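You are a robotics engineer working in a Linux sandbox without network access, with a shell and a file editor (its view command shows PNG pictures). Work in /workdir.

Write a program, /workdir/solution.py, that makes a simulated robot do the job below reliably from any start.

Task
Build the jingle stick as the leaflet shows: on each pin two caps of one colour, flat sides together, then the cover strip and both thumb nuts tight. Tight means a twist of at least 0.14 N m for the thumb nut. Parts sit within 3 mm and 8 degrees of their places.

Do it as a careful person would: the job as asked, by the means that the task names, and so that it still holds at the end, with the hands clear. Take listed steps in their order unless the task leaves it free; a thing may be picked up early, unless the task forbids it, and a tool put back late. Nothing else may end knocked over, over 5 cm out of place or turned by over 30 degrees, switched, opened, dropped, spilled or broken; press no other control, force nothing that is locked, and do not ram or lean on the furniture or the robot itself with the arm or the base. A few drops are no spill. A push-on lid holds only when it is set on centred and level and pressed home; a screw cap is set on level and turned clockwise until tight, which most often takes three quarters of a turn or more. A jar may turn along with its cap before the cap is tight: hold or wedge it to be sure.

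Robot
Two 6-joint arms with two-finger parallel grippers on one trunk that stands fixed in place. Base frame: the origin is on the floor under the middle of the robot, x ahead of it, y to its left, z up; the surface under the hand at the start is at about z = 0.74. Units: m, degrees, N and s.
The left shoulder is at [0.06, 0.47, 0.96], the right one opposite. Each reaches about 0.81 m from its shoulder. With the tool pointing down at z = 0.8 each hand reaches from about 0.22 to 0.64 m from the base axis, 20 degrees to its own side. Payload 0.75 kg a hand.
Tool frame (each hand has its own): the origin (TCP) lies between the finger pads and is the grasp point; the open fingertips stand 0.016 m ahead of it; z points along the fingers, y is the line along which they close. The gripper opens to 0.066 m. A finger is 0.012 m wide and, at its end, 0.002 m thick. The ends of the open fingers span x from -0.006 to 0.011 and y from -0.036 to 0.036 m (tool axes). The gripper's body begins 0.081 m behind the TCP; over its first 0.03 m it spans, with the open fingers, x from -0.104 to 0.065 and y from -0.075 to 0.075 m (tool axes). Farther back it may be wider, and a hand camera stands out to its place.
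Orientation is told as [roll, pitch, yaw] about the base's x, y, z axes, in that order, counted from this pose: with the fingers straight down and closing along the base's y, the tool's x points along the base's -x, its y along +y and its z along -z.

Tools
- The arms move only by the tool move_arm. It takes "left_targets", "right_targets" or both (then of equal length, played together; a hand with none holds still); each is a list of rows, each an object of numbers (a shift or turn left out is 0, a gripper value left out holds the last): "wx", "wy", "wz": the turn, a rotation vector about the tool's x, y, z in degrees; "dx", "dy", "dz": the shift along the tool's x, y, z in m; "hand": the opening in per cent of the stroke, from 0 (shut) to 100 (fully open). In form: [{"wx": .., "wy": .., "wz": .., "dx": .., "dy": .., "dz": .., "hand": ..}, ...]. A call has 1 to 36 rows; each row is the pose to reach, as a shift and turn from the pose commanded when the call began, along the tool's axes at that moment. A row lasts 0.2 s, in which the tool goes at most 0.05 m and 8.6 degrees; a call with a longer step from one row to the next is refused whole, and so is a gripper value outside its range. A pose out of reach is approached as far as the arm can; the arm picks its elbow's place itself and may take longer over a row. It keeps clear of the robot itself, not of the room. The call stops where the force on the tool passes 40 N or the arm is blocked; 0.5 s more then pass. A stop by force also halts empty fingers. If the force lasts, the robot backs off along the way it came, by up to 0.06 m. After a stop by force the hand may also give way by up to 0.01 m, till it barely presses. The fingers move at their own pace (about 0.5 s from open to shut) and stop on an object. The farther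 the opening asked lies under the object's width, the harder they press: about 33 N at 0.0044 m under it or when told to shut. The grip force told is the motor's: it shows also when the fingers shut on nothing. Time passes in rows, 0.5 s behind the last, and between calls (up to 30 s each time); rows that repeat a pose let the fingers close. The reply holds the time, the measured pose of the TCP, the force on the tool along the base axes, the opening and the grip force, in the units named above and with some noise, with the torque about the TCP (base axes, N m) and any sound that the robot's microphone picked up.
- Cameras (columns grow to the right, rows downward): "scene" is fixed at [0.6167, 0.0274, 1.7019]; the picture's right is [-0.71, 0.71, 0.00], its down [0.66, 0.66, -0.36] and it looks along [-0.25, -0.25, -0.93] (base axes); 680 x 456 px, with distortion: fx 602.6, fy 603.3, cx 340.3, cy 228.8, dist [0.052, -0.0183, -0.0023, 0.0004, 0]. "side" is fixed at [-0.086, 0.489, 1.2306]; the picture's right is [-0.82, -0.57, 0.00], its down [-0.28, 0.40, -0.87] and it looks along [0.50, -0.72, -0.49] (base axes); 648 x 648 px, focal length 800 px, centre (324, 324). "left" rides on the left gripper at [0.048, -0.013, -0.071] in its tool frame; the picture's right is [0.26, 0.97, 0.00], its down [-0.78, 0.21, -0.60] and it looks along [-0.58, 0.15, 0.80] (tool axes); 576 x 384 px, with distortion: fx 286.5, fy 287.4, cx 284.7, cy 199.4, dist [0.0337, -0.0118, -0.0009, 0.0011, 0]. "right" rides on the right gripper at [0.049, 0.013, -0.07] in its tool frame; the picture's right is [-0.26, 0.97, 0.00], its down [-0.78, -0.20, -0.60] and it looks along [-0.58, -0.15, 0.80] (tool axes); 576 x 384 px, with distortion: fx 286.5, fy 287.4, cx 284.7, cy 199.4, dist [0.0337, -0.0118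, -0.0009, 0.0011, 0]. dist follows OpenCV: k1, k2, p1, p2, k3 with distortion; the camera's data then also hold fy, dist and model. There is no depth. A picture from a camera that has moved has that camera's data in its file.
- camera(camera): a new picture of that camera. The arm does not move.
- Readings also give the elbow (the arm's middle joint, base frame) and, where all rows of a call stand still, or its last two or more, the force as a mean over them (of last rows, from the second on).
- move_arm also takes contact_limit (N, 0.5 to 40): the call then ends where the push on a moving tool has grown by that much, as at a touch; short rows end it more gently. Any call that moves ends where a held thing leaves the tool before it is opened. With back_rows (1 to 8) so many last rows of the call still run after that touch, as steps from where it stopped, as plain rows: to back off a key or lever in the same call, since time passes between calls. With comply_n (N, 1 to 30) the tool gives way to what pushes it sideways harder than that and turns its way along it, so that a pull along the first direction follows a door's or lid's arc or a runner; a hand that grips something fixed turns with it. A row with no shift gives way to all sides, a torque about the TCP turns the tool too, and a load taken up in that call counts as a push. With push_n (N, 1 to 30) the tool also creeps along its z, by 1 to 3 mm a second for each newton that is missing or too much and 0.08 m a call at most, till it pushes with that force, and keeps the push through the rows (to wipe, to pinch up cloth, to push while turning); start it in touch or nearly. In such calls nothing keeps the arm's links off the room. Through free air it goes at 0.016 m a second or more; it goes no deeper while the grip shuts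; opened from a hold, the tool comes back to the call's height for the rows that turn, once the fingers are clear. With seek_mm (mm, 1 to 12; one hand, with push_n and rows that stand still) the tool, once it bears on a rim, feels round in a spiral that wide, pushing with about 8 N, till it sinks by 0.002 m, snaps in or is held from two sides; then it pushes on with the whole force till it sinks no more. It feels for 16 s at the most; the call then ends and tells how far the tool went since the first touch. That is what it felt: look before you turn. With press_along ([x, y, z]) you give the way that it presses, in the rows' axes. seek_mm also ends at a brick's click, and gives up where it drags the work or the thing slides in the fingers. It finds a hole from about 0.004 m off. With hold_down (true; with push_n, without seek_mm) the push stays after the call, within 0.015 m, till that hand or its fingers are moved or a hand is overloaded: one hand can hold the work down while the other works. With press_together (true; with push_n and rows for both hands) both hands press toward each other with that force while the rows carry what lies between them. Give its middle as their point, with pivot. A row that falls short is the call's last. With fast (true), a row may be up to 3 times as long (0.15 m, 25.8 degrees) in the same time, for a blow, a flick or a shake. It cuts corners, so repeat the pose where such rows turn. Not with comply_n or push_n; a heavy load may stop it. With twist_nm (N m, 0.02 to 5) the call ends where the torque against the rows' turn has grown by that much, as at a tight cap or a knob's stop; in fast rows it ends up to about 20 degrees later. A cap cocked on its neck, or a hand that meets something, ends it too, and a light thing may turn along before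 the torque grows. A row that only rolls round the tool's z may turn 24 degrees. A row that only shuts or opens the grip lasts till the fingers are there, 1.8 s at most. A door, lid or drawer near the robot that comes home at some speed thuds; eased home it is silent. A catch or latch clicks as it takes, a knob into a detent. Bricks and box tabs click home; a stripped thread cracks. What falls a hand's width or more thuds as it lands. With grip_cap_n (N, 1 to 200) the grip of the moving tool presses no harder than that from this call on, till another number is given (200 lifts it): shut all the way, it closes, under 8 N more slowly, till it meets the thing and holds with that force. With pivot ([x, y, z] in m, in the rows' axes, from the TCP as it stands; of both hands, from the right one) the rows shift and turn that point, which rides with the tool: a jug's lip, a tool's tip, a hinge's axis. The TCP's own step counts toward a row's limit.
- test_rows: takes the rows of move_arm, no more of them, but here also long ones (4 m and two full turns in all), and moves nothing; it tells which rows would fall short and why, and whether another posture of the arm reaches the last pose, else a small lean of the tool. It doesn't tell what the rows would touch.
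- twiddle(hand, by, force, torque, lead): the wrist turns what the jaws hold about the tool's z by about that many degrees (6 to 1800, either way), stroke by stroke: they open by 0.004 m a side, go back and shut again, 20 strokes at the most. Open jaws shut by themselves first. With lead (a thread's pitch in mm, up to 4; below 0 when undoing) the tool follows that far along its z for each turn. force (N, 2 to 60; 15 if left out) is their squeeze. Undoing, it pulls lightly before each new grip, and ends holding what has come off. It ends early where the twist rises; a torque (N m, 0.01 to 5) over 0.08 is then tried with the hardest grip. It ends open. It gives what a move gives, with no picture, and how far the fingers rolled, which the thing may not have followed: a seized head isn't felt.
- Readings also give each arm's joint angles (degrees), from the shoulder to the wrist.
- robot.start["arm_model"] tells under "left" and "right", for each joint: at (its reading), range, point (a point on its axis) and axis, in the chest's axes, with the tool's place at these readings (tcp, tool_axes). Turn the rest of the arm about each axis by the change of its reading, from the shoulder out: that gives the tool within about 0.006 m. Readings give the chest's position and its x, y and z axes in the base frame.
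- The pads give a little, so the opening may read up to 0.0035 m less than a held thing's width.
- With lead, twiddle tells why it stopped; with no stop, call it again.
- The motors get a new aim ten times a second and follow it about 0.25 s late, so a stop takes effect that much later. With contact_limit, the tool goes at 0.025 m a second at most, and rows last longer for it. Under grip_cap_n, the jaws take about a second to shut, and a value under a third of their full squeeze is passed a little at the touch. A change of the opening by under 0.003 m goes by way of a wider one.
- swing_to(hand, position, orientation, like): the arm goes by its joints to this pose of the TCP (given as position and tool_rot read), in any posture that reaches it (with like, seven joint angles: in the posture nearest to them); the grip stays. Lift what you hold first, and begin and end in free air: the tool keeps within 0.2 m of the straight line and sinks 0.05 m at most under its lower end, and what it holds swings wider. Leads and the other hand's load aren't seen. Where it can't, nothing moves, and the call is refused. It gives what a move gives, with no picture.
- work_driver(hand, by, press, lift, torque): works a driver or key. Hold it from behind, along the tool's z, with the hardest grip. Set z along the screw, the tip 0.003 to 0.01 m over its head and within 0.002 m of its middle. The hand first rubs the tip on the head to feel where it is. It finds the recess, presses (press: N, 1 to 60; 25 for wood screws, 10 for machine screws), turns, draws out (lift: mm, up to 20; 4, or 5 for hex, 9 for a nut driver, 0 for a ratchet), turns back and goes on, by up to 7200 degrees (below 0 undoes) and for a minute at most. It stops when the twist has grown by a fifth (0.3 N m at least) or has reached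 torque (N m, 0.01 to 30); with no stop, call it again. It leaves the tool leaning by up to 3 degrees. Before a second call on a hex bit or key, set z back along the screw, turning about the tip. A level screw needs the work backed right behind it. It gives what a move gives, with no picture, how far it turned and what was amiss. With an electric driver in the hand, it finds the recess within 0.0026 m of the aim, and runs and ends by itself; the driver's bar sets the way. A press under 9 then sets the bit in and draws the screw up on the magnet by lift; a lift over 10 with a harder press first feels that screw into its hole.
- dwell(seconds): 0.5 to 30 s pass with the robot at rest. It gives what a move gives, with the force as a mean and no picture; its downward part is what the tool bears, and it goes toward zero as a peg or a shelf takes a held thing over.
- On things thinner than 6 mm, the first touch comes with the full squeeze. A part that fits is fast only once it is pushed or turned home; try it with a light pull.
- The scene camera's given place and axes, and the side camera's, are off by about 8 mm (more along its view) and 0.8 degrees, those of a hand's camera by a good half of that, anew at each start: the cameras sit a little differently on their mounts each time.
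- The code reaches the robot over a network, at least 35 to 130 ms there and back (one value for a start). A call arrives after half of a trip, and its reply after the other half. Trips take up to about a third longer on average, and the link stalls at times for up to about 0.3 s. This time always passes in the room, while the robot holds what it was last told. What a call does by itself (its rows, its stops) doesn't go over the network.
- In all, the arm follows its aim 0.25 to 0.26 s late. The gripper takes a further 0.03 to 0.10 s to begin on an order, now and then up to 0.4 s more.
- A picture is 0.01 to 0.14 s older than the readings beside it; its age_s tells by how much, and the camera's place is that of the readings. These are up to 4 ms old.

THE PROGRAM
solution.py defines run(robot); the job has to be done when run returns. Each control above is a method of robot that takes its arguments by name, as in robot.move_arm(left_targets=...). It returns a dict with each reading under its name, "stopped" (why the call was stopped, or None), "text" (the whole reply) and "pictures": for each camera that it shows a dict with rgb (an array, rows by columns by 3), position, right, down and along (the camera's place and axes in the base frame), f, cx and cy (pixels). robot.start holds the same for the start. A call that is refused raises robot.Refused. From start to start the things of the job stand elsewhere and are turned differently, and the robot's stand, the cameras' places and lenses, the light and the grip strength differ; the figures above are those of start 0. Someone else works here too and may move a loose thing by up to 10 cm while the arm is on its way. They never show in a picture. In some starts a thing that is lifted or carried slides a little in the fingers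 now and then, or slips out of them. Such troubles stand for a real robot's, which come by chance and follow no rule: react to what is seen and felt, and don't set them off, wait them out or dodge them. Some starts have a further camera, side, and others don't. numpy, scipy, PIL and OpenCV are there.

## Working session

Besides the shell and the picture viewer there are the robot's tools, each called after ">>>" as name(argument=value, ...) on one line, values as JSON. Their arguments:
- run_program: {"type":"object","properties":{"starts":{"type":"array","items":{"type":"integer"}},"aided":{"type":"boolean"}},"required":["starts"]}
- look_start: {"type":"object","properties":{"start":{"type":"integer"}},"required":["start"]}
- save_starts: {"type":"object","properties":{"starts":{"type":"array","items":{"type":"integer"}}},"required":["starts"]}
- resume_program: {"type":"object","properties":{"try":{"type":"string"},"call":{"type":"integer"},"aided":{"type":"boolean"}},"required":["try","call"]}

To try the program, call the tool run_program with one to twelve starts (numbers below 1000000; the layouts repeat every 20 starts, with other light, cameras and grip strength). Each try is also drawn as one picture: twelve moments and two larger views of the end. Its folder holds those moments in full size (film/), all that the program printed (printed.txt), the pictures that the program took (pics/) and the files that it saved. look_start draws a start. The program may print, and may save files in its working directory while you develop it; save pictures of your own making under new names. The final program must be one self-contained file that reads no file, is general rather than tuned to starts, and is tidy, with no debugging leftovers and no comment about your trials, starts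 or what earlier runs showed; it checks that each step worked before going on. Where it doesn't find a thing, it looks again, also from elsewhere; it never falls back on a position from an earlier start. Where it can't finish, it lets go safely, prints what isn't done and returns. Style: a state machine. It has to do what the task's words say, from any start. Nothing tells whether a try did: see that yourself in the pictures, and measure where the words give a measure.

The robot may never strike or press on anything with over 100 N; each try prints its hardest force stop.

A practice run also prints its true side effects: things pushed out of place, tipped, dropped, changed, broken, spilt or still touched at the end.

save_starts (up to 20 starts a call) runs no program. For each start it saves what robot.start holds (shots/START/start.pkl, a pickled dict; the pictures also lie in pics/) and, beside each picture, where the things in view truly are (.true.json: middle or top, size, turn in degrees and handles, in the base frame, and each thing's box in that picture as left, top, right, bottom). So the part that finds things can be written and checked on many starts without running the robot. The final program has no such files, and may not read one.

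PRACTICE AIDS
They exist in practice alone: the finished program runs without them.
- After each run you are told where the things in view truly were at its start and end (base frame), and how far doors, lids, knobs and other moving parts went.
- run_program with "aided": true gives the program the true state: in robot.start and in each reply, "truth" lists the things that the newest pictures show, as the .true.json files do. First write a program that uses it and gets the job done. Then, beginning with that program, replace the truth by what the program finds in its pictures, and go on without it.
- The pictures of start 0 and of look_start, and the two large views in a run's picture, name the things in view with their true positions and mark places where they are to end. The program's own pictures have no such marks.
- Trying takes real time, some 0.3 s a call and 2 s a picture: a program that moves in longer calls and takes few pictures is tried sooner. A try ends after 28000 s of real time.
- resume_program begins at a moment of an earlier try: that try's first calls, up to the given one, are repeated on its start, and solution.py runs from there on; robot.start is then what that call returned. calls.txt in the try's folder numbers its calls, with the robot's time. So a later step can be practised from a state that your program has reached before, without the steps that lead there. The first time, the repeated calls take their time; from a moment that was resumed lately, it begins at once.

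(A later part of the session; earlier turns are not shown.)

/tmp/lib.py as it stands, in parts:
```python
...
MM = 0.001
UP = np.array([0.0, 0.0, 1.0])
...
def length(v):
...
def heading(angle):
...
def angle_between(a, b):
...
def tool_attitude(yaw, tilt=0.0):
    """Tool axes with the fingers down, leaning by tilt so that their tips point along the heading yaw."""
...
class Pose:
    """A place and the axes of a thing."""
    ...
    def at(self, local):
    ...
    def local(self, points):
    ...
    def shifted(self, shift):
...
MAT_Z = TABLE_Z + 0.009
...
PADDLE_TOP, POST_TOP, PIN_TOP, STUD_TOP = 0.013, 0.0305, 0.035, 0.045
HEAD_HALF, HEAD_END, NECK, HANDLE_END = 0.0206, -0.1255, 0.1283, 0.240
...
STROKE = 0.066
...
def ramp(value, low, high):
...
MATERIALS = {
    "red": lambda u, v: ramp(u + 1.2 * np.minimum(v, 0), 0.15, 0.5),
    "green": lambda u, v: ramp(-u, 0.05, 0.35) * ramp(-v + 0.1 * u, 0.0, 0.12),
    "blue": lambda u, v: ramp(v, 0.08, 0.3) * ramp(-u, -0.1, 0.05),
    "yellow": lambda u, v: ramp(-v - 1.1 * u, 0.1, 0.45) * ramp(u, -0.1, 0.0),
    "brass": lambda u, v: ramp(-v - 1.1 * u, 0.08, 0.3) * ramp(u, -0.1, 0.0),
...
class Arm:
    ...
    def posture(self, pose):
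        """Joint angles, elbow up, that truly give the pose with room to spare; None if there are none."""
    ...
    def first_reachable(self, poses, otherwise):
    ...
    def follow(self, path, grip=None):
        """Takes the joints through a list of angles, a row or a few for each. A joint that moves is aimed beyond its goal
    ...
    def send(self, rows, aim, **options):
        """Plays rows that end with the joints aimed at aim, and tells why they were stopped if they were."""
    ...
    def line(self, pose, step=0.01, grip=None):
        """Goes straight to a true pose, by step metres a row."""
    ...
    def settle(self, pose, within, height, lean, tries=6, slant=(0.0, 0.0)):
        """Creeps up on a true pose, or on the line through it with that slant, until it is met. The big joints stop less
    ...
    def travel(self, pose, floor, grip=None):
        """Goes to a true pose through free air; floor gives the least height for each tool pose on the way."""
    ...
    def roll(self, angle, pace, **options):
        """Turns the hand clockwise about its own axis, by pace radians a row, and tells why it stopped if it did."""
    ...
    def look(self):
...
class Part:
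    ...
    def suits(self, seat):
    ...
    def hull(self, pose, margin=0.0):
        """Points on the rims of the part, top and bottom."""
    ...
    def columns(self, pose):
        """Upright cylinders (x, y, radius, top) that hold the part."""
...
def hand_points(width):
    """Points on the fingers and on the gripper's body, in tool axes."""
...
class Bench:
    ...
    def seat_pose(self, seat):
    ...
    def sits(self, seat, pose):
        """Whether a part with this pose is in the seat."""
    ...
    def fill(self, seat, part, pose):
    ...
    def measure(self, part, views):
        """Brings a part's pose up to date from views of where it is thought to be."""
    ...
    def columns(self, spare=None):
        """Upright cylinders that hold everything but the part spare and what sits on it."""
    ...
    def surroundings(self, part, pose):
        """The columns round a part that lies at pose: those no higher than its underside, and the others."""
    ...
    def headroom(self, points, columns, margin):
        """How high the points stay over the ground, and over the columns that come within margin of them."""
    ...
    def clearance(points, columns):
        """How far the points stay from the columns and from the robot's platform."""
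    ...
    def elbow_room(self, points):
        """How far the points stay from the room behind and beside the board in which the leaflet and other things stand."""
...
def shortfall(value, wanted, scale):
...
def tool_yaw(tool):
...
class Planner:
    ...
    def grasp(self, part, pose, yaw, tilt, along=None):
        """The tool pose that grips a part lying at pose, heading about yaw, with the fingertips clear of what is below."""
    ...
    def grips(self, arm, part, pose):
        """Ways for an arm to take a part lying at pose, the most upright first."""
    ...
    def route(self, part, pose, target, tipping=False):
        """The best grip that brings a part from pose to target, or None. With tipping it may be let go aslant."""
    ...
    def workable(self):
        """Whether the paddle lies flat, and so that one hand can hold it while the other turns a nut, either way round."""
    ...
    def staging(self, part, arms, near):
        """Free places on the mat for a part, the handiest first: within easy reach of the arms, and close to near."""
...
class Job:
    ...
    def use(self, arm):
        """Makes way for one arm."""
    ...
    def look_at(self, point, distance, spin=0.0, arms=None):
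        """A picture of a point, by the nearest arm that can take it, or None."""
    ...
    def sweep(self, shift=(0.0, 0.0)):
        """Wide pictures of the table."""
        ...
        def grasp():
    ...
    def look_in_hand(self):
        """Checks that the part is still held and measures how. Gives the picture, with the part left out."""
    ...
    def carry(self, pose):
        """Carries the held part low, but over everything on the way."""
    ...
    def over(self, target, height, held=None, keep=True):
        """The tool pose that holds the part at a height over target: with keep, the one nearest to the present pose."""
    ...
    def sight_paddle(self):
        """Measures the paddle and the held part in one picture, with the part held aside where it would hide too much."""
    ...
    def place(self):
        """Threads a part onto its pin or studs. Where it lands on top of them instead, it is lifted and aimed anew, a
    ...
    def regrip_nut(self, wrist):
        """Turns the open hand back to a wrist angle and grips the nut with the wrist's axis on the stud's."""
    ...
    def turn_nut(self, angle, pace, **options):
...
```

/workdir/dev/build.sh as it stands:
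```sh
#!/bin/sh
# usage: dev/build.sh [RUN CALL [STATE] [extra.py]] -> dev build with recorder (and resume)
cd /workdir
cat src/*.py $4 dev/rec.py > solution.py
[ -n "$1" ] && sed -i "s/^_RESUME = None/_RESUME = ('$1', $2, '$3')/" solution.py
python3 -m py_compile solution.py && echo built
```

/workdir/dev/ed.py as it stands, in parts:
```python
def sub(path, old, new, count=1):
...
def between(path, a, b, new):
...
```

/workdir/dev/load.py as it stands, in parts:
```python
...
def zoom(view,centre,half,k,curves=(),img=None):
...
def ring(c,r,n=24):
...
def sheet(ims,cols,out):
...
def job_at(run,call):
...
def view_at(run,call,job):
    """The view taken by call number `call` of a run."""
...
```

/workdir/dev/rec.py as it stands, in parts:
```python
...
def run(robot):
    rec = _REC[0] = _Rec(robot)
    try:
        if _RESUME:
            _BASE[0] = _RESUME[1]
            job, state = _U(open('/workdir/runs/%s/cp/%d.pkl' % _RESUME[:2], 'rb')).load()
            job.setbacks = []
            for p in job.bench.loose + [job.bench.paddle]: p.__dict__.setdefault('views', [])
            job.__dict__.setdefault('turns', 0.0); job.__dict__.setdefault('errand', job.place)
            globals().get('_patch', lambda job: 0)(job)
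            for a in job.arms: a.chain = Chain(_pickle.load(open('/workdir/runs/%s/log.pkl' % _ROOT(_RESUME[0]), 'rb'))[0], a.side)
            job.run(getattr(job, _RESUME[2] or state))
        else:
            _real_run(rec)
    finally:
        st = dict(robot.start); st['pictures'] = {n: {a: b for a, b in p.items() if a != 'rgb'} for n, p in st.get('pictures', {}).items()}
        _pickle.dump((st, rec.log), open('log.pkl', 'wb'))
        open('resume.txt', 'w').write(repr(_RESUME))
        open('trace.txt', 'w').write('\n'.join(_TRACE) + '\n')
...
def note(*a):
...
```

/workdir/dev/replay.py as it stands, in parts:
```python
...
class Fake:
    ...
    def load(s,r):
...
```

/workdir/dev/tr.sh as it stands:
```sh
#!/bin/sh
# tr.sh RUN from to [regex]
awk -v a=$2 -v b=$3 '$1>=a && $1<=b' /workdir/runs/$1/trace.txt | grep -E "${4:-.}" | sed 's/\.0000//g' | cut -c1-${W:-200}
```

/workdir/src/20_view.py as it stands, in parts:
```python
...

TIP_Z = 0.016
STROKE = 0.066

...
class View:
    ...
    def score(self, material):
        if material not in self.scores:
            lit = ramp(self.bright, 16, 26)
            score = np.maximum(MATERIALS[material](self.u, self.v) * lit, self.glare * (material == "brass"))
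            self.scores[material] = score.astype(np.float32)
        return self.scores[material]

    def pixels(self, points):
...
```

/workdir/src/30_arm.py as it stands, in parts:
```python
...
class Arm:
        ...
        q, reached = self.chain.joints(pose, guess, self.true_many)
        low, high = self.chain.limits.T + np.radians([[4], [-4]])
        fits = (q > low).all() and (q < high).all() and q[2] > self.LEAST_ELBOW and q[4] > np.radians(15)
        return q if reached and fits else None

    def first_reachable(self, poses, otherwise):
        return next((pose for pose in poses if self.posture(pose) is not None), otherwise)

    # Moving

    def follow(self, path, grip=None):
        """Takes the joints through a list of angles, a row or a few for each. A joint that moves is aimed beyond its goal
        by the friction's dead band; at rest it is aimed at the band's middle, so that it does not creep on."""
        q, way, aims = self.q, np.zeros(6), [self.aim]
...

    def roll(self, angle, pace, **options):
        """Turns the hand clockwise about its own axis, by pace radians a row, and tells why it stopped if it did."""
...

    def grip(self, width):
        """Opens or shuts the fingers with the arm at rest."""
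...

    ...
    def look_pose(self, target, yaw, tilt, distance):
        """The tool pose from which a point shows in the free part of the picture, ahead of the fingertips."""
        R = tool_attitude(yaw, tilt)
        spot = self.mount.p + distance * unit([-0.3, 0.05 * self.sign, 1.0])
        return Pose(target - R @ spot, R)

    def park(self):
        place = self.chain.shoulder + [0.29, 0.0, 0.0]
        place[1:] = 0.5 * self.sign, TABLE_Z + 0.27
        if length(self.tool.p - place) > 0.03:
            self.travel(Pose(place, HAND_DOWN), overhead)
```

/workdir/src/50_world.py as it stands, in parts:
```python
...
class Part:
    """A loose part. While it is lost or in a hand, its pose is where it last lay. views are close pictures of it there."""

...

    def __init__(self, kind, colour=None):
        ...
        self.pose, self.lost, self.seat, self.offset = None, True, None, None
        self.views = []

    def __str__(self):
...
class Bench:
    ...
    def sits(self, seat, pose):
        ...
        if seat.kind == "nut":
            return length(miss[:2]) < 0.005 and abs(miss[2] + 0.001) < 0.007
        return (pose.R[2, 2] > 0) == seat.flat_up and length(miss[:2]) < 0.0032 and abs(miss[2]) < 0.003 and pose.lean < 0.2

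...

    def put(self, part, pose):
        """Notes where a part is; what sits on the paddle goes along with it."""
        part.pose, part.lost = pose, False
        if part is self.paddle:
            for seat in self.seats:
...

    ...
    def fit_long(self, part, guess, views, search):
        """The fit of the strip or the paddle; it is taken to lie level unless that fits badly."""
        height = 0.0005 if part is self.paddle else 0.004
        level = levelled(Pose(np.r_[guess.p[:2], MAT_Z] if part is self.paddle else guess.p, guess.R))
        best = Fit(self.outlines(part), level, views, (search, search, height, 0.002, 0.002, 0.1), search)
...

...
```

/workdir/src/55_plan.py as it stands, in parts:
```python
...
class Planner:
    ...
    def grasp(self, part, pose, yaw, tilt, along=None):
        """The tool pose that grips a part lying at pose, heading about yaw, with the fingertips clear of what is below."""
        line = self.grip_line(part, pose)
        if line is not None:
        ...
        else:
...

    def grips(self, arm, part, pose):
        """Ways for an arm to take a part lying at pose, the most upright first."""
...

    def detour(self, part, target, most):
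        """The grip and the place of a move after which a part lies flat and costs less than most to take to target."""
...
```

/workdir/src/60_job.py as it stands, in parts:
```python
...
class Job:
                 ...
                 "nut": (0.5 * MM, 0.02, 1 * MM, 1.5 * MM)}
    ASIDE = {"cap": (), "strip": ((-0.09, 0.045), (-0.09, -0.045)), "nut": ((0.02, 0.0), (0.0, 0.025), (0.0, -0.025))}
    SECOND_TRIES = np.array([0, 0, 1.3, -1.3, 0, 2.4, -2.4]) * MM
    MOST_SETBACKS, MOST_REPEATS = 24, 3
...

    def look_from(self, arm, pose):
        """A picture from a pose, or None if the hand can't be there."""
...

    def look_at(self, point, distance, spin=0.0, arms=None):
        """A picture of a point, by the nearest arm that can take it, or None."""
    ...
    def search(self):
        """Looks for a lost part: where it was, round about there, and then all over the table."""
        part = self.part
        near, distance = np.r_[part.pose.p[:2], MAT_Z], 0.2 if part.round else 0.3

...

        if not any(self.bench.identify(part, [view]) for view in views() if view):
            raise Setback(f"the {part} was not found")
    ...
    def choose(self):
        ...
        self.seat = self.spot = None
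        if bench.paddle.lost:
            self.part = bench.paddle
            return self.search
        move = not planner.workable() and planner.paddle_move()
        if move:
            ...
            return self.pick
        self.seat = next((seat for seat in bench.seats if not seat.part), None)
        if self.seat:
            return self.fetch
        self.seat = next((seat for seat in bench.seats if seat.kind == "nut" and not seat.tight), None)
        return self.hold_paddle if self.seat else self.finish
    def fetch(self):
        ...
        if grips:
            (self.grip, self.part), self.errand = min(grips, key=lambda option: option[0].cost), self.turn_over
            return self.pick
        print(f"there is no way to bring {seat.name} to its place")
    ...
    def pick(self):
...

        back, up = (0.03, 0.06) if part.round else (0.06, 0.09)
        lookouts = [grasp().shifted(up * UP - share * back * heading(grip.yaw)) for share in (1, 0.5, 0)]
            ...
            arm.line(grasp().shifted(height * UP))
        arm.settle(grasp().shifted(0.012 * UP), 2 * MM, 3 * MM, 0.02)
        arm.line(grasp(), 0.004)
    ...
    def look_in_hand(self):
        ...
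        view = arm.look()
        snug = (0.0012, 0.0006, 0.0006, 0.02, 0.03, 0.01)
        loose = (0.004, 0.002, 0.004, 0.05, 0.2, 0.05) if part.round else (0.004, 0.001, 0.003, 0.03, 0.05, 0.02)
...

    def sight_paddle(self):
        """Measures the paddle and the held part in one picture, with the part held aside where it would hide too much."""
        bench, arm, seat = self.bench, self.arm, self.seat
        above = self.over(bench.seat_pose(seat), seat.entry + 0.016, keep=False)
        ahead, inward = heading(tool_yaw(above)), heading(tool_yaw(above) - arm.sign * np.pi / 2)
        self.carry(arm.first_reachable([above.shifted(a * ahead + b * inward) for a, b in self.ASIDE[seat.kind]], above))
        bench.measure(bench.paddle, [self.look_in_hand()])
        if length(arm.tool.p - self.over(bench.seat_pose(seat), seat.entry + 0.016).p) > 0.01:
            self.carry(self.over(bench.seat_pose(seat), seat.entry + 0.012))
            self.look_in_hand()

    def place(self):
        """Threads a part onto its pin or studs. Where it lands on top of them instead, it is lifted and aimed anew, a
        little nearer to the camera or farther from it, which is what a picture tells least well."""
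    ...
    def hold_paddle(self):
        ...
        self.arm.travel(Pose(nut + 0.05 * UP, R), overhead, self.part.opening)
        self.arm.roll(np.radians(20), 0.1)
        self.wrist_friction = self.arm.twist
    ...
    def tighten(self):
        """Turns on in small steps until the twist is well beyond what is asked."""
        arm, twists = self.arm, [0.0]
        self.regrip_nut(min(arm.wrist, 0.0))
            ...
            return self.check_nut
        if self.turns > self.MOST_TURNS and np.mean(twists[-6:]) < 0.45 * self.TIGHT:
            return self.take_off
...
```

```bash
cd /workdir && dev/tr.sh 028_start24 226 252 | cut -c1-170; echo; dev/tr.sh 028_start29 188 212 | cut -c1-170; echo; dev/tr.sh 028_start26 351 372 | cut -c1-170;  echo; dev/tr.sh 028_start24 346 372 | cut -c1-220; echo; dev/tr.sh 028_start29 645 672 | cut -c1-220
```

```text
226 measure paddle [0.4546 -0.0258 0.7493] moved [0.48 -1.23 0.11] -0.1414 lean 0.3013 [91 47 8 0 0 0 0 23 10 65 65] [93 47 8 0 0 0 0 27 10 65 65] [0.04 0.09]
226 measure red cap [0.4566 -0.0916 0.7676] moved [1.02 0.22 2.32] 0 lean 7.48 [65 12] [65 20] [0.09 0.06]
226 seated [-0.21 1.02 2.32] 7.48
226 == choose red cap the lower red cap
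226 == fetch red cap the upper yellow cap
226 == pick yellow cap the upper yellow cap
226 grip right 60.0 22 2.11 None
228 measure yellow cap [0.3145 -0.4008 0.7612] moved [0.48 -0.02 -0.72] 0 lean 5.59 [64 20] [65 20] [1.09 1.28]
230 measure yellow cap [0.3110 -0.4049 0.7679] moved [-3.50 -4.09 6.71] 0 lean 4.27 [64 19] [65 20] [0.61 0.67]
234 grasp miss [-0.61 -0.46 0.15] [1.80 -0.10 0.30]
235 width 0 25.9
235 SETBACK the fingers did not close on the yellow cap
235 == recover yellow cap the upper yellow cap
237 == choose yellow cap the upper yellow cap
237 == fetch yellow cap the upper yellow cap
237 == search yellow cap the upper yellow cap
239 found yellow cap [0.3213 -0.3944 0.7589] [0.00 0.00 -1] 180 1
239 == choose yellow cap the upper yellow cap
239 == fetch yellow cap the upper yellow cap
239 == pick yellow cap the upper yellow cap
239 grip right 15.0 8 2.28 None
241 measure yellow cap [0.3210 -0.3945 0.7599] moved [-0.30 -0.02 0.96] 0 lean 2.56 [65 20] [65 20] [1.37 0.14]
243 measure yellow cap [0.3186 -0.3946 0.7634] moved [-2.40 -0.11 3.50] 0 lean 2.71 [64 15] [65 20] [0.39 0.05]
245 grasp miss [-0.41 0.37 -0.67] [-0.70 -0.30 0.70]
246 width 0.0311 32.8
248 costs 82.6 76.2
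248 in hand [2.67 0.34 14.1] slid [-1.25 0.34 0.70] [-1.41 0.89 0.06] [52 20] [56 20] 0.0311 32.6
248 == place yellow cap the upper yellow cap
250 costs 106.0 122.6
250 in hand [2.58 0.27 14.4] slid [-0.09 -0.06 0.33] [-0.49 0.71 0.02] [38 15] [41 15] 0.0311 33.1
250 measure paddle [0.4540 -0.0263 0.7490] moved [-0.53 -0.46 -0.26] -0.0732 lean 0.0069 [39 0 0 0 0 0 0 0 9 37 47 0] [40 0 0 0 0 0 0 0 11 37 47 0] [0.15 0.27]

189 measure paddle [0.4283 0.0090 0.7503] moved [-2.68 -2.67 0.84] 0.1225 lean 0.2065 [83 47 5 0 0 0 19 10 24 65] [84 48 5 0 0 0 20 10 25 65] [0.05 0.05]
189 measure green cap [0.4290 -0.0133 0.7661] moved [0.24 -0.34 -0.19] 0 lean 1.47 [65 17] [65 20] [0.07 0.04]
189 seated [0.35 0.24 -0.19] 0
189 == choose green cap the lower green cap
189 == fetch green cap the lower red cap
189 == pick red cap the lower red cap
189 grip right 30.0 0 0.6504 None
191 measure red cap [0.3523 -0.3257 0.7612] moved [0.68 1.30 0.84] 0 lean 0.4292 [65 20] [65 20] [1.11 0.50]
193 measure red cap [0.3471 -0.3278 0.7697] moved [-5.19 -2.01 8.52] 0 lean 0.7973 [65 20] [65 20] [0.53 0.21]
196 grasp miss [-0.91 0.36 0.02] [1.50 -0.10 -1.10]
197 width 0 18.3
197 SETBACK the fingers did not close on the red cap
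197 == recover red cap the lower red cap
199 == choose red cap the lower red cap
199 == fetch red cap the lower red cap
199 == search red cap the lower red cap
201 found red cap [0.3520 -0.3266 0.7596] [-0.00 0.00 1] 0 1
201 == choose red cap the lower red cap
201 == fetch red cap the lower red cap
201 == pick red cap the lower red cap
201 grip right 30.0 0 0.6503 None
203 measure red cap [0.3529 -0.3258 0.7608] moved [0.84 0.81 1.15] 0 lean 1.05 [65 20] [65 20] [1.11 0.48]
205 measure red cap [0.3512 -0.3263 0.7634] moved [-1.65 -0.54 2.61] 0 lean 0.4779 [65 20] [65 20] [0.29 0.11]
208 grasp miss [-0.01 0.42 0.43] [1.30 1.20 -1.50]
209 width 0.0314 23.7
211 costs 80.5 88.4
211 in hand [2.20 -0.12 9.47] slid [-0.83 -0.12 0.60] [-0.82 -0.69 0.00] [54 20] [58 20] 0.0314 23.9
211 == place red cap the lower red cap

351 measure paddle [0.4891 0.0073 0.7502] moved [-1.07 -1.76 1.29] 0.0234 lean 0.0838 [65 35 2 0 0 0 0 20 1 23 23 21 0 0 0] [69 35 2 0 0 0 0 20 1 23 23 21 0 0 0] [0.08 0.
351 measure strip [0.4897 0.0081 0.7803] moved [0.59 0.78 -0.36] -0.0496 lean 0.4419 [83 4 6 12 12 12 12] [92 12 12 12 12 12 12] [0.04 0.05]
351 seated [-0.75 0.63 -0.36] 0
351 == choose strip the cover strip
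351 == fetch strip the thumb nut at the head
351 == pick nut the thumb nut at the head
352 grip left -60.0 0 0.7447 None
354 measure nut [0.2936 -0.0113 0.7534] moved [0 0 0] 0 lean 90.0 [0 0] [42 0] [6 6]
354 SETBACK the nut is not where it was
354 == recover nut the thumb nut at the head
356 == choose nut the thumb nut at the head
356 == fetch nut the thumb nut at the head
356 == pick nut the thumb nut at the head
357 grip right 45 0 0.0035 [0.2984 -0.0169 0.7538]
359 measure nut [0.2927 -0.1857 0.7518] moved [0.68 0.03 -1.82] 0 lean 0.6150 [42 16] [42 16] [1.30 1.01]
361 measure nut [0.2929 -0.1855 0.7517] moved [0.13 0.13 -0.06] 0 lean 0.7975 [42 16] [42 16] [0.48 0.34]
364 grasp miss [-0.29 -0.75 0.28] [-0.10 -0.60 -1]
365 width 0.0197 19.8
367 costs 111.4 90.7
367 in hand [2.79 -0.16 13.1] slid [-1.04 -0.16 -0.51] [0.92 0.24 -0.00] [29 12] [33 16] 0.0197 19.8
367 == set_down nut the thumb nut at the head
369 costs 139.1 117.3
369 in hand [3.08 -0.15 12.9] slid [0.29 0.01 -0.22] [-0.18 -1.09 -0.00] [29 9] [33 16] 0.0197 20.1

346 costs 513.5 508.6
346 in hand [1.41 -0.19 15.9] slid [0.35 0.02 -0.15] [-0.40 -0.06 0.04] [30 9 0 12 12 6 0] [54 12 0 12 12 12 0] 0.0208 33.3
347 down miss [1.00 -0.09 0.80] [1.10 2.90 0.60]
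349 == check_seat strip the cover strip
352 measure paddle [0.4533 -0.0307 0.7487] moved [0.21 -2.06 0.02] 0.3927 lean 0.2626 [67 44 0 0 0 0 0 15 0 12 16 12 0 0 0] [68 44 0 0 0 0 0 15 0 12 16 12 0 0 0] [0.12 0.18]
352 measure strip [0.4538 -0.0291 0.7787] moved [0.48 1.63 -0.52] 0.4187 lean 0.2248 [65 4 6 10 12 12 12] [82 12 12 12 12 12 12] [0.04 0.05]
352 SETBACK the strip is not where it was
352 == recover strip the cover strip
352 == choose strip the cover strip
352 == fetch strip the cover strip
352 == search strip the cover strip
354 found strip [0.4541 -0.0286 0.7789] [0.00 0.00 1.00] -88.5 0.8429
354 == choose strip the cover strip
354 == fetch strip the cover strip
354 == choose strip the cover strip
354 == fetch strip the thumb nut at the head
354 == pick nut the thumb nut at the head
354 grip right 0 0 0.2788 [0.2500 -0.0460 0.7538]
356 measure nut [0.3498 -0.1259 0.7512] moved [0.92 -0.02 -1.99] 0 lean 0.97 [42 16] [42 16] [1.57 0.25]
358 measure nut [0.3492 -0.1258 0.7526] moved [-0.66 0.09 1.38] 0 lean 1.72 [42 16] [42 16] [0.35 0.09]
361 grasp miss [-0.42 -0.26 0.11] [0 0.30 -1.20]
362 width 0.0198 33.2
364 costs 133.2 130.6
364 in hand [2.80 -0.32 12.9] slid [-0.05 -0.32 -0.40] [0.62 0.83 0.00] [29 9] [32 16] 0.0198 33.1
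364 == set_down nut the thumb nut at the head
366 costs 146.4 134.2
366 in hand [2.98 -0.07 12.9] slid [0.18 0.24 -0.07] [1.10 -1.58 -0.01] [29 7] [33 16] 0.0198 33
370 == search nut the thumb nut at the head
372 found nut [0.2513 -0.0451 0.7489] [0.00 0.00 1] -0 1
372 == choose nut the thumb nut at the head
372 == fetch nut the thumb nut at the head
372 == pick nut the thumb nut at the head

645 twists [0 0.06 0.11 0.22 0.25 0.20 0.14 0.05 -0.11 -0.08 0.01 0 0.03 0 -0.03 0 0 -0.01 -0.02 -0.03] 0
645 == check_nut nut the thumb nut at the handle
654 measure paddle [0.4299 0.0167 0.7491] moved [5.18 5.31 -1.09] -1.89 lean 0.0920 [17 0 2 0 0 0 0 41 12 0 0 9 42 0] [133 10 8 0 0 0 0 80 12 12 12 12 42 42] [0.12 0.21]
654 SETBACK the paddle is not where it was
654 == recover nut the thumb nut at the handle
654 == choose nut the thumb nut at the handle
654 == search paddle None
657 found paddle [0.4365 0.0172 0.7505] [0.00 -0.00 1] -86.1 0.94
657 == choose paddle None
657 == hold_paddle paddle the thumb nut at the handle
659 measure paddle [0.4373 0.0159 0.7488] moved [0.75 -1.32 -1.71] -0.4431 lean 0.1591 [122 15 0 0 0 0 0 69 12 12 12 8 42 39] [122 21 0 0 0 0 0 76 12 12 12 12 42 42] [0.05 0.41]
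664 holder 0.0414 24.3
666 wrist friction 0.0400
666 == run_down nut the thumb nut at the handle
669 nut [0.4454 -0.0903 0.7947] [41 16] [42 16]
671 nut [0.4450 -0.0912 0.7944] [42 16] [42 16]
```

```bash
cd /workdir && grep -E "found nut" runs/028_start26/trace.txt runs/028_start25/trace.txt | cut -c1-130; grep -h -B1 -A0 "seated" runs/02[3-8]*/trace.txt | grep -A1 "measure nut" | grep seated | head -30; dev/tr.sh 028_start25 468 560 "found|==|SETB|seated" | cut -c1-110 | head -50
```

```text
runs/028_start26/trace.txt:51 found nut [0.2936 -0.0113 0.7534] [0.00 -0.00 1] 0.0000 1
runs/028_start26/trace.txt:51 found nut [0.2921 -0.1857 0.7536] [-0.00 0.00 1] 0.0000 0.91
runs/028_start26/trace.txt:376 found nut [0.2995 -0.0167 0.7489] [0.00 0.00 1] -0.0000 1
runs/028_start26/trace.txt:407 found nut [0.3393 0.0449 0.7510] [-0.00 -0.00 1] 0.0000 0.98
runs/028_start25/trace.txt:51 found nut [0.5377 -0.0356 0.7533] [-0.00 -0.00 1] 0.0000 1
runs/028_start25/trace.txt:51 found nut [0.4603 -0.5197 0.7537] [0.00 -0.00 1] 0.0000 0.98
runs/028_start25/trace.txt:482 found nut [0.3297 -0.0008 0.8012] [0.00 0.00 1] -0.0000 0.7414
runs/028_start25/trace.txt:555 found nut [0.2993 0.1237 0.7590] [0.80 -0.03 0.60] 23.9 0.7857
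runs/028_start25/trace.txt:568 found nut [0.3041 0.1345 0.7600] [0.92 0.20 0.33] 46.9 0.6429
317 seated [0.07 0.40 -0.01] 0
446 seated [0.19 0.37 -5.61] 0
337 seated [0.56 -0.60 -0.40] 0
395 seated [4.90 1.96 0.18] 38.6
431 seated [5.66 -3.19 -0.47] 38.0
455 seated [1.24 -0.38 -2.06] 0
411 seated [0.20 0.03 -1.45] 0
460 seated [-1.80 0.04 -0.82] 0
532 seated [0.17 -0.10 -2.32] 0
403 seated [-0.39 0.46 -1.12] 0
430 seated [-0.29 -0.25 0.12] 0
473 seated [-3.93 4.20 5.56] 0
543 seated [0.12 -3.05 1.33] 39.1
404 seated [-0.40 0.06 1.14] 0
433 seated [-0.52 -0.26 -0.11] 0
365 seated [-1.96 0.08 0.69] 0
393 seated [-0.62 0.18 0.24] 0
412 seated [-0.62 -0.55 0.54] 0
443 seated [-0.47 0.04 -0.97] 0
470 == check_seat nut the thumb nut at the head
473 seated [-3.93 4.20 5.56] 0
473 SETBACK the thumb nut at the head does not sit right
473 == recover nut the thumb nut at the head
473 == choose nut the thumb nut at the head
473 == fetch nut the thumb nut at the head
473 == pick nut the thumb nut at the head
477 == choose nut the thumb nut at the head
477 == fetch nut the thumb nut at the head
477 == pick nut the thumb nut at the head
479 SETBACK the nut is not where it was
479 == recover nut the thumb nut at the head
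479 == choose nut the thumb nut at the head
479 == fetch nut the thumb nut at the head
479 == search nut the thumb nut at the head
482 found nut [0.3297 -0.0008 0.8012] [0.00 0.00 1] -0 0.7414
482 == choose nut the thumb nut at the head
482 == fetch nut the thumb nut at the head
482 == pick nut the thumb nut at the head
487 == choose nut the thumb nut at the head
487 == fetch nut the thumb nut at the head
487 == pick nut the thumb nut at the head
489 == choose nut the thumb nut at the head
489 == fetch nut the thumb nut at the head
489 == pick nut the thumb nut at the head
503 == place nut the thumb nut at the head
540 == check_seat nut the thumb nut at the head
543 seated [0.12 -3.05 1.33] 39.1
543 == choose nut the thumb nut at the head
543 == fetch nut the thumb nut at the handle
543 == search nut the thumb nut at the handle
555 found nut [0.2993 0.1237 0.7590] [0.80 -0.03 0.60] 23.9 0.7857
555 == choose nut the thumb nut at the handle
555 == fetch nut the thumb nut at the handle
555 == pick nut the thumb nut at the handle
558 SETBACK the nut is not where it was
558 == recover nut the thumb nut at the handle
560 == choose nut the thumb nut at the handle
560 == fetch nut the thumb nut at the handle
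560 == search nut the thumb nut at the handle
```

```bash
cd /workdir && cat > /tmp/a.py <<'E'
import sys; sys.path.insert(0,'/workdir/dev')
from load import *
import os
run='028_start25'
cps=sorted(int(x[:-4]) for x in os.listdir(f'/workdir/runs/{run}/cp')); job=job_at(run,max(c for c in cps if c<555))
ims=[]
for c,p in((555,[0.2993,0.1237,0.759]),(568,[0.3041,0.1345,0.76]),(558,[0.2993,0.1237,0.759])):
    v=view_at(run,c,job); ims.append(zoom(v,p,0.06,400,[ring(p,0.01)]))
sheet(ims,3,'/workdir/v/a.png')
E
python3 /tmp/a.py
```

```text
(no output)
```

View /workdir/v/a.png

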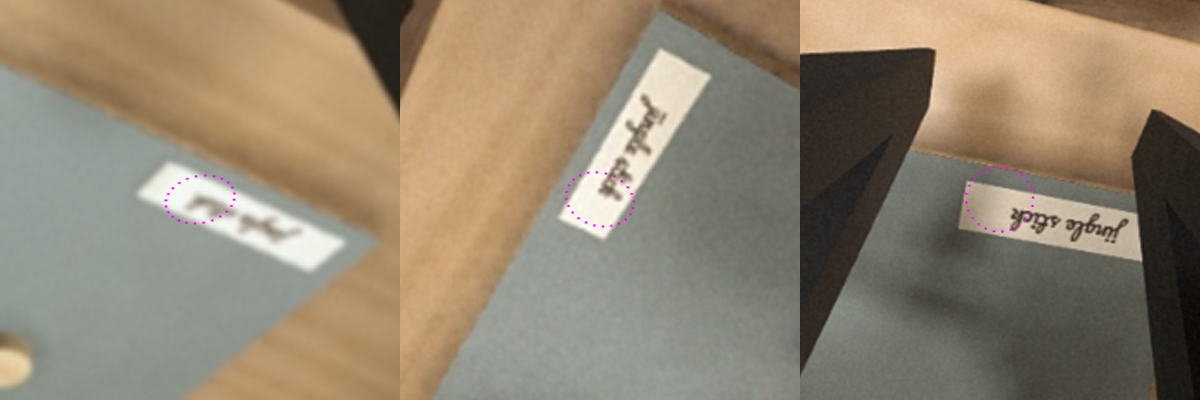

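```bash
cd /workdir && cp -r src src_v5 && cat dev/ed.py && cat > /tmp/e.py <<'E'
from ed import *
sub('20','''            lit = ramp(self.bright, 16, 26)
            score = np.maximum(MATERIALS[material](self.u, self.v) * lit, self.glare * (material == "brass"))
            self.scores[material] = score.astype(np.float32)
        return self.scores[material]
''','''            score = MATERIALS[material](self.u, self.v) * ramp(self.bright, 16, 26)
            self.scores[material] = (self.with_glare(score) if material == "brass" else score).astype(np.float32)
        return self.scores[material]

    def with_glare(self, score):
        """The score of a shiny material, with the highlights that lie on its patches."""
        patches = ndimage.label(np.maximum(score, self.glare) > 0.3)[0]
        share = np.bincount(patches.ravel(), score.ravel() > 0.5) / np.maximum(np.bincount(patches.ravel()), 1)
        return np.maximum(score, self.glare * (share > 0.2)[patches])
''')
sub('20','''TIP_Z = 0.016
''','')
# grasp
between('55','''        R = tool_attitude(yaw, tilt)
        tool = Pose(spot - R @ self.PAD, R)''','''    def grips(self''','''        R = tool_attitude(yaw, tilt)
        tool = Pose(spot - R @ self.PAD, R)
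        below = self.bench.surroundings(part, pose)[0]
        tips = tool.at(np.concatenate([hand_points(width)[:12] for width in (part.width, part.opening)]))
        underside = np.clip(self.bench.headroom(part.hull(pose), below, 0.0), -0.004, 0.0008)
        lift = shortfall(self.bench.headroom(tips, below, 0.0), underside + (0.0001 if part.round else 0.0009), 1.0)
        corner = (spot - tips[tips[:, 2].argmin()]) @ heading(yaw) * part.round * min(lift / 0.003, abs(tilt) / 0.4, 0.7)
        return tool.shifted(lift * UP + corner * heading(yaw))

''')
sub('55','''with the fingertips clear of what is below."""''','''with the fingertips clear of what is below.
        Where that leaves only their lowest corner beside a round part, this corner goes to the part's middle."""''')
# world
sub('50','''        height = 0.0005 if part is self.paddle else 0.004
''','''        height = 0.0005 if part is self.paddle and len({view.arm for view in views}) == len(views) else 0.003
''')
sub('50','''            return length(miss[:2]) < 0.005 and abs(miss[2] + 0.001) < 0.007''','''            return length(miss[:2]) < 0.003 and -0.008 < miss[2] < 0.003 and pose.lean < 0.3''')
sub('50','''        self.views = []
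''','''        self.views, self.sought = [], False
''')
sub('50','''views are close pictures of it there."""''','''views are close pictures of it there,
    and sought tells that it has been looked for in vain."""''')
sub('50','''        part.pose, part.lost = pose, False
''','''        part.pose, part.lost, part.sought = pose, False, False
''')
sub('50','''    def put(self, part, pose):''','''    def strays(self):
        """The parts that lie on the paddle without sitting in a seat."""
        for part in self.loose:
            if part.round and not part.lost and not part.seat:
                x, y, z = self.paddle.pose.local(part.pose.p)
                if HEAD_END - 0.005 < x < NECK and abs(y) < HEAD_HALF + 0.008 and z > PADDLE_TOP:
                    yield part

    def put(self, part, pose):''')
# job
between('60','''    def look_from(self, arm, pose):''','''    def look_at(self''','''    def roomy(self, arm, pose):
        """Whether a hand can take up a pose in free air."""
        bench, points = self.bench, pose.at(hand_points(STROKE))
        return (bench.clearance(points, bench.columns(self.held and self.part)) > 0.012
                and (not bench.board or bench.elbow_room(points) > 0.005) and arm.posture(pose) is not None)

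    def look_from(self, arm, pose):
        """A picture from a pose, or None if the hand can't be there."""
        if not self.roomy(arm, pose):
            return None
        self.use(arm).travel(pose, overhead, STROKE)
        return arm.look()

    def flanks(self, arm, pose, ahead, aside):
        """A pose to either side of a tool pose: a pair of pictures from there tells how far off things are."""
        forward, inward = heading(tool_yaw(pose)), heading(tool_yaw(pose) - arm.sign * np.pi / 2)
        for side in (1, -1):
            poses = (pose.shifted(a * ahead * forward + b * side * aside * inward) for b in (1, 0.5) for a in (1, 0, -1))
            yield next((flank for flank in poses if self.roomy(arm, flank)), pose)

''')
between('60','''        back, up = (0.03, 0.06) if part.round''','''        arm.settle(grasp().shifted(0.012 * UP), 2 * MM''','''        def still_there(views):
            part.views = part.views[-2:] + views
            bench.measure(part, part.views)
            return length(part.pose.p - planned.p) < 0.012 and angle_between(part.pose.R[:, 2], planned.R[:, 2]) % 3.0 < 0.3

        ahead, up = (0.008, 0.055) if part.round else (-0.05, 0.08)
        first, second = self.flanks(arm, grasp().shifted(up * UP), ahead, 0.035)
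        arm.travel(first, overhead, part.opening)
        views = [arm.look()]
        arm.line(second, 0.015)
        if not still_there(views + [arm.look()]):
            return self.choose
        arm.line(grasp().shifted(0.04 * UP), 0.012)
        arm.line(grasp().shifted((0.035 if part is bench.paddle else 0.024) * UP))
        if not still_there([arm.look()]):
            return self.choose
        arm.line(grasp().shifted(0.012 * UP))
''')
sub('60','''snug = (0.0012, 0.0006, 0.0006, 0.02, 0.03, 0.01)''','''snug = (0.0012, 0.0006, 0.00025, 0.02, 0.03, 0.01)''')
between('60','''    def sight_paddle(self):''','''    def place(self):''','''    def sight_paddle(self):
        """Measures the paddle and the held part in the same pictures, and ends with the part over its seat."""
        bench, arm, seat = self.bench, self.arm, self.seat
        above = self.over(bench.seat_pose(seat), seat.entry + 0.016, keep=False)
        views = []
        for pose in self.flanks(arm, above, *self.ASIDE[seat.kind]):
            self.carry(pose)
            views.append(self.look_in_hand())
        bench.measure(bench.paddle, views)
        self.carry(self.over(bench.seat_pose(seat), seat.entry + 0.012))
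        self.look_in_hand()

''')
sub('60','''    ASIDE = {"cap": (), "strip": ((-0.09, 0.045), (-0.09, -0.045)), "nut": ((0.02, 0.0), (0.0, 0.025), (0.0, -0.025))}
''','''    ASIDE = {"cap": (0.015, 0.03), "strip": (-0.09, 0.045), "nut": (0.02, 0.03)}
''')
between('60','''        if bench.paddle.lost:
            self.part = bench.paddle''','''        move = not planner.workable()''','''        for self.part in [bench.paddle] + bench.loose:
            if self.part.lost and (self.part is bench.paddle or not self.part.sought):
                return self.search
        seat = next((seat for seat in bench.seats if not seat.part), None)
        for self.part in bench.strays():
            if seat and self.part.suits(seat) and bench.sits(seat, self.part.pose):
                bench.fill(seat, self.part, self.part.pose)
                return self.choose
            removal = planner.removal(self.part)
            if removal:
                (self.grip, self.spot), self.errand = removal, self.set_down
                return self.pick
''')
sub('60','''        self.seat = next((seat for seat in bench.seats if not seat.part), None)
        if self.seat:
            return self.fetch
''','''        if seat:
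            self.seat = seat
            return self.fetch
''')
sub('60','''            (self.grip, self.part), self.errand = min(grips, key=lambda option: option[0].cost), self.turn_over
''','''            self.grip, self.part = min(grips, key=lambda option: option[0].cost)
            self.errand = self.turn_over if self.part.pose.lean < 0.6 else self.set_down
''')
sub('55','''    def detour(self''','''    def removal(self, part):
        """The grip and the place of a move that lays a part on the mat, or None."""
        arms = [min(self.arms, key=lambda arm: length(part.pose.p - arm.chain.shoulder))]
        for spot in self.staging(part, arms, part.pose.p)[:6]:
            grip = self.route(part, part.pose, spot, tipping=True)
            if grip:
                return grip, spot
        return None

    def detour(self''')
between('60','''        part = self.part
        near, distance''','''        if not any(self.bench.identify''','''        part, spin = self.part, 0.7 * self.part.sought
        near, distance = np.r_[part.pose.p[:2], MAT_Z], 0.2 if part.round else 0.3
        part.sought += 1

        def views():
            yield self.look_at(near, distance, -spin)
            yield self.look_at(near, distance + 0.07, 1.2 - spin)
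            for angle in np.arange(0.0, 6.0, np.pi / 2):
                yield self.look_at(near + 0.11 * heading(angle + spin), distance + 0.03, spin - 0.5)
            yield from self.sweep((0.0, -0.06 * spin))
            yield from self.sweep((0.05, 0.17 - 0.06 * spin))

''')
sub('50','''self.views, self.sought = [], False''','''self.views, self.sought = [], 0''')
sub('50','''part.pose, part.lost, part.sought = pose, False, False''','''part.pose, part.lost, part.sought = pose, False, 0''')
sub('50','''and sought tells that it has been looked for in vain''','''and sought tells how often it has been looked for in vain''')
between('60','''        arm, twists = self.arm, [0.0]''','''        if self.turns > self.MOST_TURNS and np.mean''','''        arm, twists = self.arm, [0.0, 0.0]
        self.regrip_nut(min(arm.wrist, 0.0))
        width = arm.width
        while len(twists) < 21 and abs(arm.width - width) < 0.002:
            self.turn_nut(np.radians(4), 0.1)
            twists.append(arm.twist - self.wrist_friction)
            if sorted(twists)[-2] > (1.3 if twists[-1] < twists[-2] else 1.5) * self.TIGHT:
                note("twists", np.array(twists), arm.width)
                return self.check_nut
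        note("twists", np.array(twists), arm.width)
''')
E
PYTHONPATH=dev python3 /tmp/e.py && sed -i "s/for p in job.bench.loose + \[job.bench.paddle\]: p.__dict__.setdefault('views', \[\])/for p in job.bench.loose + [job.bench.paddle]: p.__dict__.setdefault('sought', 0)/" dev/rec.py && dev/build.sh && grep -n "first_reachable" src/*.py; grep -h twists runs/028*/trace.txt | cut -c1-150
```

```text
def sub(path, old, new, count=1):
    path = path if '/' in path else __import__('glob').glob('/workdir/src/%s*.py' % path)[0]
    s=open(path).read(); assert s.count(old)>=1, (path, old); open(path,'w').write(s.replace(old,new,count))
def between(path, a, b, new):
    path = path if '/' in path else __import__('glob').glob('/workdir/src/%s*.py' % path)[0]
    s=open(path).read(); i=s.index(a); j=s.index(b,i); open(path,'w').write(s[:i]+new+s[j:])
built
src/30_arm.py:96:    def first_reachable(self, poses, otherwise):
523 twists [0 0.19 0.04 0.10 0.18 0.23 0.19 0.23 0.29] 0.0190
637 twists [0 0.31 0.28] 0.0198
549 twists [0 0.05 0.12 0.16 0.16 0.24 0.22 0.04 0.05 0.14 0.12 0.12 -0.01 -0.05 0.04 0.04 0.02 0 0.02 0.02] 0
671 twists [0 0.22 0.10 0.12 0.06 0.02 0.06 0.10 0.19 0.23 0.22 0.18 -0.01 0 0.03 0.14 0.03 -0.10 0 -0.03] 0
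491 twists [0 0.27 0.29] 0.0195
603 twists [0 0.14 -0.01 0.08 0.20 0.28 0.21 0.24 0.23] 0.0195
533 twists [0 0.13 0.16 0.28 0.23] 0.0193
645 twists [0 0.06 0.11 0.22 0.25 0.20 0.14 0.05 -0.11 -0.08 0.01 0 0.03 0 -0.03 0 0 -0.01 -0.02 -0.03] 0
708 twists [0 0.08 0.15 0.15 0.14 0.07 0.01 0.04 0.06 0.17 0.30 -0.01 0.01 0.15 -0.03 -0.08 0.05 0.02 0.03 0.03] 0
747 twists [0 0.08 0.10 0.20 0.14 -0.06 -0.02 0.03 0.25 -0.07 0.02 -0.01 0.03 0.01 0 0 0.04 0.04 0.04 0.01] 0
```

```bash
cd /workdir && python3 - <<'E'
import pickle,numpy as np
st,log=pickle.load(open('runs/028_start29/log.pkl','rb'))
for i in (628,629,630,631,632): print(i+1,log[i][0],log[i][2]['text'][:700].replace('\n',' | '),'\n')
E
```

```text
629 move_arm time: 1069.7 | left_position: [0.4266, 0.1133, 0.7733] | left_tool_rot: [-1.0, -27.0, -86.0] | left_contact_force: [1.5, -1.4, 0.0] | left_ft_torque: [-0.08, 0.05, -0.06] | left_grip_width: 0.0414 | left_finger_force: 23.7 | left_joint angles: [36.2, 38.5, 0.0, 95.1, 38.2, 35.3, -79.6] | left_elbow: [0.2478, 0.3317, 1.1579] | right_position: [0.4244, -0.1034, 0.8069] | right_tool_rot: [-2.7, 1.8, 35.2] | right_contact_force: [-0.9, -0.8, 0.1] | right_ft_torque: [0.0, 0.08, 0.27] | right_grip_width: 0.0192 | right_finger_force: 23.5 | right_joint angles: [46.1, 44.5, 0.0, 70.4, -2.5, 67.5, 11.8] | right_elbow: [0.235, -0.2881, 1.132] | right joints allow a turn about the tool's z of: [160.0, -180.0] | chest position: [0.0001, 0 

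630 move_arm time: 1070.5 | left_position: [0.4266, 0.1133, 0.7733] | left_tool_rot: [-1.0, -27.0, -86.0] | left_contact_force: [0.9, -1.5, 1.3] | left_ft_torque: [-0.07, 0.09, -0.1] | left_grip_width: 0.0414 | left_finger_force: 23.9 | left_joint angles: [36.2, 38.5, 0.0, 95.1, 38.2, 35.3, -79.6] | left_elbow: [0.2478, 0.3317, 1.1579] | right_position: [0.4243, -0.1033, 0.8069] | right_tool_rot: [-2.8, 1.6, 31.4] | right_contact_force: [-1.6, -1.4, -0.3] | right_ft_torque: [0.08, 0.03, 0.3] | right_grip_width: 0.0193 | right_finger_force: 23.9 | right_joint angles: [46.1, 44.5, 0.0, 70.4, -2.5, 67.5, 15.6] | right_elbow: [0.235, -0.2881, 1.132] | right joints allow a turn about the tool's z of: [150.0, -190.0] | chest position: [0.0001, 0 

631 move_arm time: 1071.3 | left_position: [0.4269, 0.1135, 0.7733] | left_tool_rot: [-1.0, -27.0, -86.0] | left_contact_force: [0.8, -1.7, -0.2] | left_ft_torque: [-0.07, 0.12, -0.06] | left_grip_width: 0.0414 | left_finger_force: 23.9 | left_joint angles: [36.2, 38.5, 0.0, 95.1, 38.2, 35.3, -79.6] | left_elbow: [0.2478, 0.3317, 1.1579] | right_position: [0.424, -0.1034, 0.8069] | right_tool_rot: [-2.9, 1.5, 27.2] | right_contact_force: [-1.8, -0.7, 0.5] | right_ft_torque: [0.01, 0.09, 0.25] | right_grip_width: 0.0195 | right_finger_force: 23.9 | right_joint angles: [46.1, 44.5, 0.0, 70.4, -2.5, 67.5, 19.8] | right_elbow: [0.235, -0.2881, 1.132] | right joints allow a turn about the tool's z of: [150.0, -190.0] | chest position: [0.0001,  

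632 move_arm time: 1072.1 | left_position: [0.4271, 0.1138, 0.7732] | left_tool_rot: [-1.0, -27.0, -86.0] | left_contact_force: [1.3, 0.5, -0.6] | left_ft_torque: [-0.09, 0.11, -0.09] | left_grip_width: 0.0414 | left_finger_force: 24.4 | left_joint angles: [36.1, 38.5, 0.0, 95.1, 38.2, 35.3, -79.6] | left_elbow: [0.248, 0.3331, 1.1581] | right_position: [0.4239, -0.1029, 0.8068] | right_tool_rot: [-3.0, 1.2, 23.1] | right_contact_force: [-1.3, -0.8, 1.7] | right_ft_torque: [0.09, 0.06, 0.19] | right_grip_width: 0.0196 | right_finger_force: 24.3 | right_joint angles: [46.2, 44.5, 0.0, 70.4, -2.5, 67.5, 24.0] | right_elbow: [0.235, -0.2881, 1.132] | right joints allow a turn about the tool's z of: [150.0, -200.0] | chest position: [0.0001, 0 

633 move_arm time: 1072.9 | left_position: [0.4303, 0.1164, 0.7734] | left_tool_rot: [-1.0, -27.0, -85.1] | left_contact_force: [0.1, -0.6, 0.4] | left_ft_torque: [-0.15, -0.02, 0.03] | left_grip_width: 0.0417 | left_finger_force: 24.1 | left_joint angles: [35.7, 38.5, 0.0, 95.1, 38.3, 35.1, -79.3] | left_elbow: [0.2491, 0.3339, 1.1581] | right_position: [0.4231, -0.1027, 0.8067] | right_tool_rot: [-3.2, 1.1, 18.8] | right_contact_force: [0.3, -0.2, -0.8] | right_ft_torque: [0.12, -0.05, 0.1] | right_grip_width: 0.0 | right_finger_force: 17.5 | right_joint angles: [46.2, 44.5, 0.0, 70.4, -2.5, 67.6, 28.4] | right_elbow: [0.235, -0.2881, 1.132] | right joints allow a turn about the tool's z of: [140.0, -200.0] | chest position: [0.0001, 0.0 
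```

```bash
cd /workdir && cat > /tmp/e.py <<'E'
from ed import *
between('30','''    def first_reachable(self''','''    # Moving''','')
between('30','''    def roll(self, angle, pace''','''    def grip(self''','''    def roll(self, angle, pace, rest=0, **options):
        """Turns the hand clockwise about its own axis, by pace radians a row, and tells why it stopped if it did.
        The twist is read as a mean over the rows of rest that follow."""
        turns = np.r_[np.linspace(0, angle, int(abs(angle) / pace) + 2)[1:], [angle] * rest]
        aim = self.aim + angle * self.chain.clockwise * np.eye(6)[5]
        return self.send([{"wz": float(degrees)} for degrees in np.degrees(turns)], aim, **options)

''')
sub('60','self.arm.roll(np.radians(20), 0.1)','self.arm.roll(np.radians(20), 0.1, rest=6)')
between('60','''        arm, twists = self.arm, [0.0, 0.0]''','''        if self.turns > self.MOST_TURNS and np.mean''','''        arm, twists = self.arm, [0.0]
        self.regrip_nut(min(arm.wrist, 0.0))
        width, reached = arm.width, 0.0
        while len(twists) < 20 and abs(arm.width - width) < 0.002:
            self.turn_nut(np.radians(4), 0.1, rest=4)
            twists.append(arm.twist - self.wrist_friction)
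            reached = sorted(twists)[-2]
            if reached > (1.3 if twists[-1] < reached - 0.015 else 1.7) * self.TIGHT:
                break
        note("twists", np.array(twists), arm.width)
        if reached > 1.3 * self.TIGHT:
            return self.check_nut
''')
sub('60','''"""Turns on in small steps until the twist is well beyond what is asked."""''','''"""Turns on in small steps until the twist is well beyond what is asked, or beyond it and the fingers slip."""''')
E
PYTHONPATH=dev python3 /tmp/e.py && (cd dev && timeout 500 python3 t4.py 0 8 11 2>&1 | tail -42 | cut -c1-120); dev/build.sh 028_start25 352 choose
```

```text
0 lost [] slack -0.098 paddleR0/0.4->(0.270 -0.115 90)s0.077 bR16/1.6 bR0/0.0 yL8/1.1->(0.390 0.005 0) yR8/1.2 gR0/0.0 r
8 lost [] slack 0.005 paddleR16/3.3->(0.435 -0.035 -90)s0.052 bL8/1.1 bR22/2.4 yL22/1.9 gR8/0.7 rR0/0.0 yR16/1.4 gL28/2.
11 lost [] slack -0.025 paddleR0/0.4->(0.266 -0.133 -89)s0.063 bL8/1.3 bR0/0.0 yL22/2.5 gR0/0.0 rR0/0.0 yR0/0.0 gL0/0.1-
built
```

>>> resume_program(try="028_start25", call=352, aided=true)

```text
start 25: the program ran to its end; ended at 1062 s after 288 calls; force stops 0; side effects: none; picture: runs/029_start25/film.png
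truly, at the start (base frame, m): jingle paddle middle [0.491, -0.192, 0.772], turned -90.0 degrees; blue jingle cap middle [0.406, 0.05, 0.76], turned 90.0 degrees; blue jingle cap middle [0.481, -0.465, 0.76], turned 90.0 degrees; yellow jingle cap middle [0.481, 0.12, 0.76], turned 90.0 degrees; yellow jingle cap middle [0.406, -0.34, 0.76], turned 90.0 degrees; green jingle cap middle [0.406, -0.405, 0.76], turned 90.0 degrees; green jingle cap middle [0.406, 0.12, 0.76], turned 90.0 degrees; red jingle cap middle [0.406, -0.47, 0.76], turned 90.0 degrees; red jingle cap middle [0.481, 0.05, 0.76], turned 90.0 degrees; cover strip middle [0.401, -0.135, 0.76], turned -90.0 degrees; thumb nut middle [0.543, -0.032, 0.754], turned 90.0 degrees; thumb nut middle [0.468, -0.518, 0.754], turned 114.0 degrees; jingle stick project board middle [0.446, -0.165, 0.751], turned -90.0 degrees; jingle stick leaflet middle [0.77, -0.233, 0.873], turned -92.0 degrees
truly, at the end (base frame, m): jingle paddle middle [0.34, -0.178, 0.772], turned -93.0 degrees; blue jingle cap middle [0.346, -0.055, 0.766], turned 72.0 degrees; blue jingle cap middle [0.346, -0.056, 0.772], turned 147.0 degrees; yellow jingle cap middle [0.343, -0.098, 0.766], turned 73.0 degrees; yellow jingle cap middle [0.343, -0.1, 0.772], turned 132.0 degrees; green jingle cap middle [0.341, -0.143, 0.766], turned 117.0 degrees; green jingle cap middle [0.341, -0.142, 0.772], turned 56.0 degrees; red jingle cap middle [0.34, -0.186, 0.766], turned 132.0 degrees; red jingle cap middle [0.34, -0.187, 0.772], turned 56.0 degrees; cover strip middle [0.343, -0.121, 0.783], turned -93.0 degrees; thumb nut middle [0.338, -0.229, 0.796], turned 55.0 degrees; thumb nut middle [0.348, -0.013, 0.792], turned 125.0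 degrees; teal t-shirt middle [0.659, -0.678, 0.776], its own corners (two of the hem, then the upper outer ends) [[0.655, -0.599, 0.745], [0.663, -0.671, 0.745], [0.561, -0.727, 0.745], [0.736, -0.623, 0.745]], the middle of its top edge [0.636, -0.762, 0.749], 20% lying open; jingle stick project board middle [0.446, -0.165, 0.751], turned -90.0 degrees; shirt basket middle [0.65, -0.675, 0.765], turned -180.0 degrees
place: the paddle is not where it was
tighten: the thumb nut at the head is not on its stud
pick: the nut is not where it was
pick: the nut is not where it was
pick: the nut is not where it was
pick: the nut is not where it was
Not done: the thumb nut at the head is not in place; the thumb nut at the handle is not tight
```

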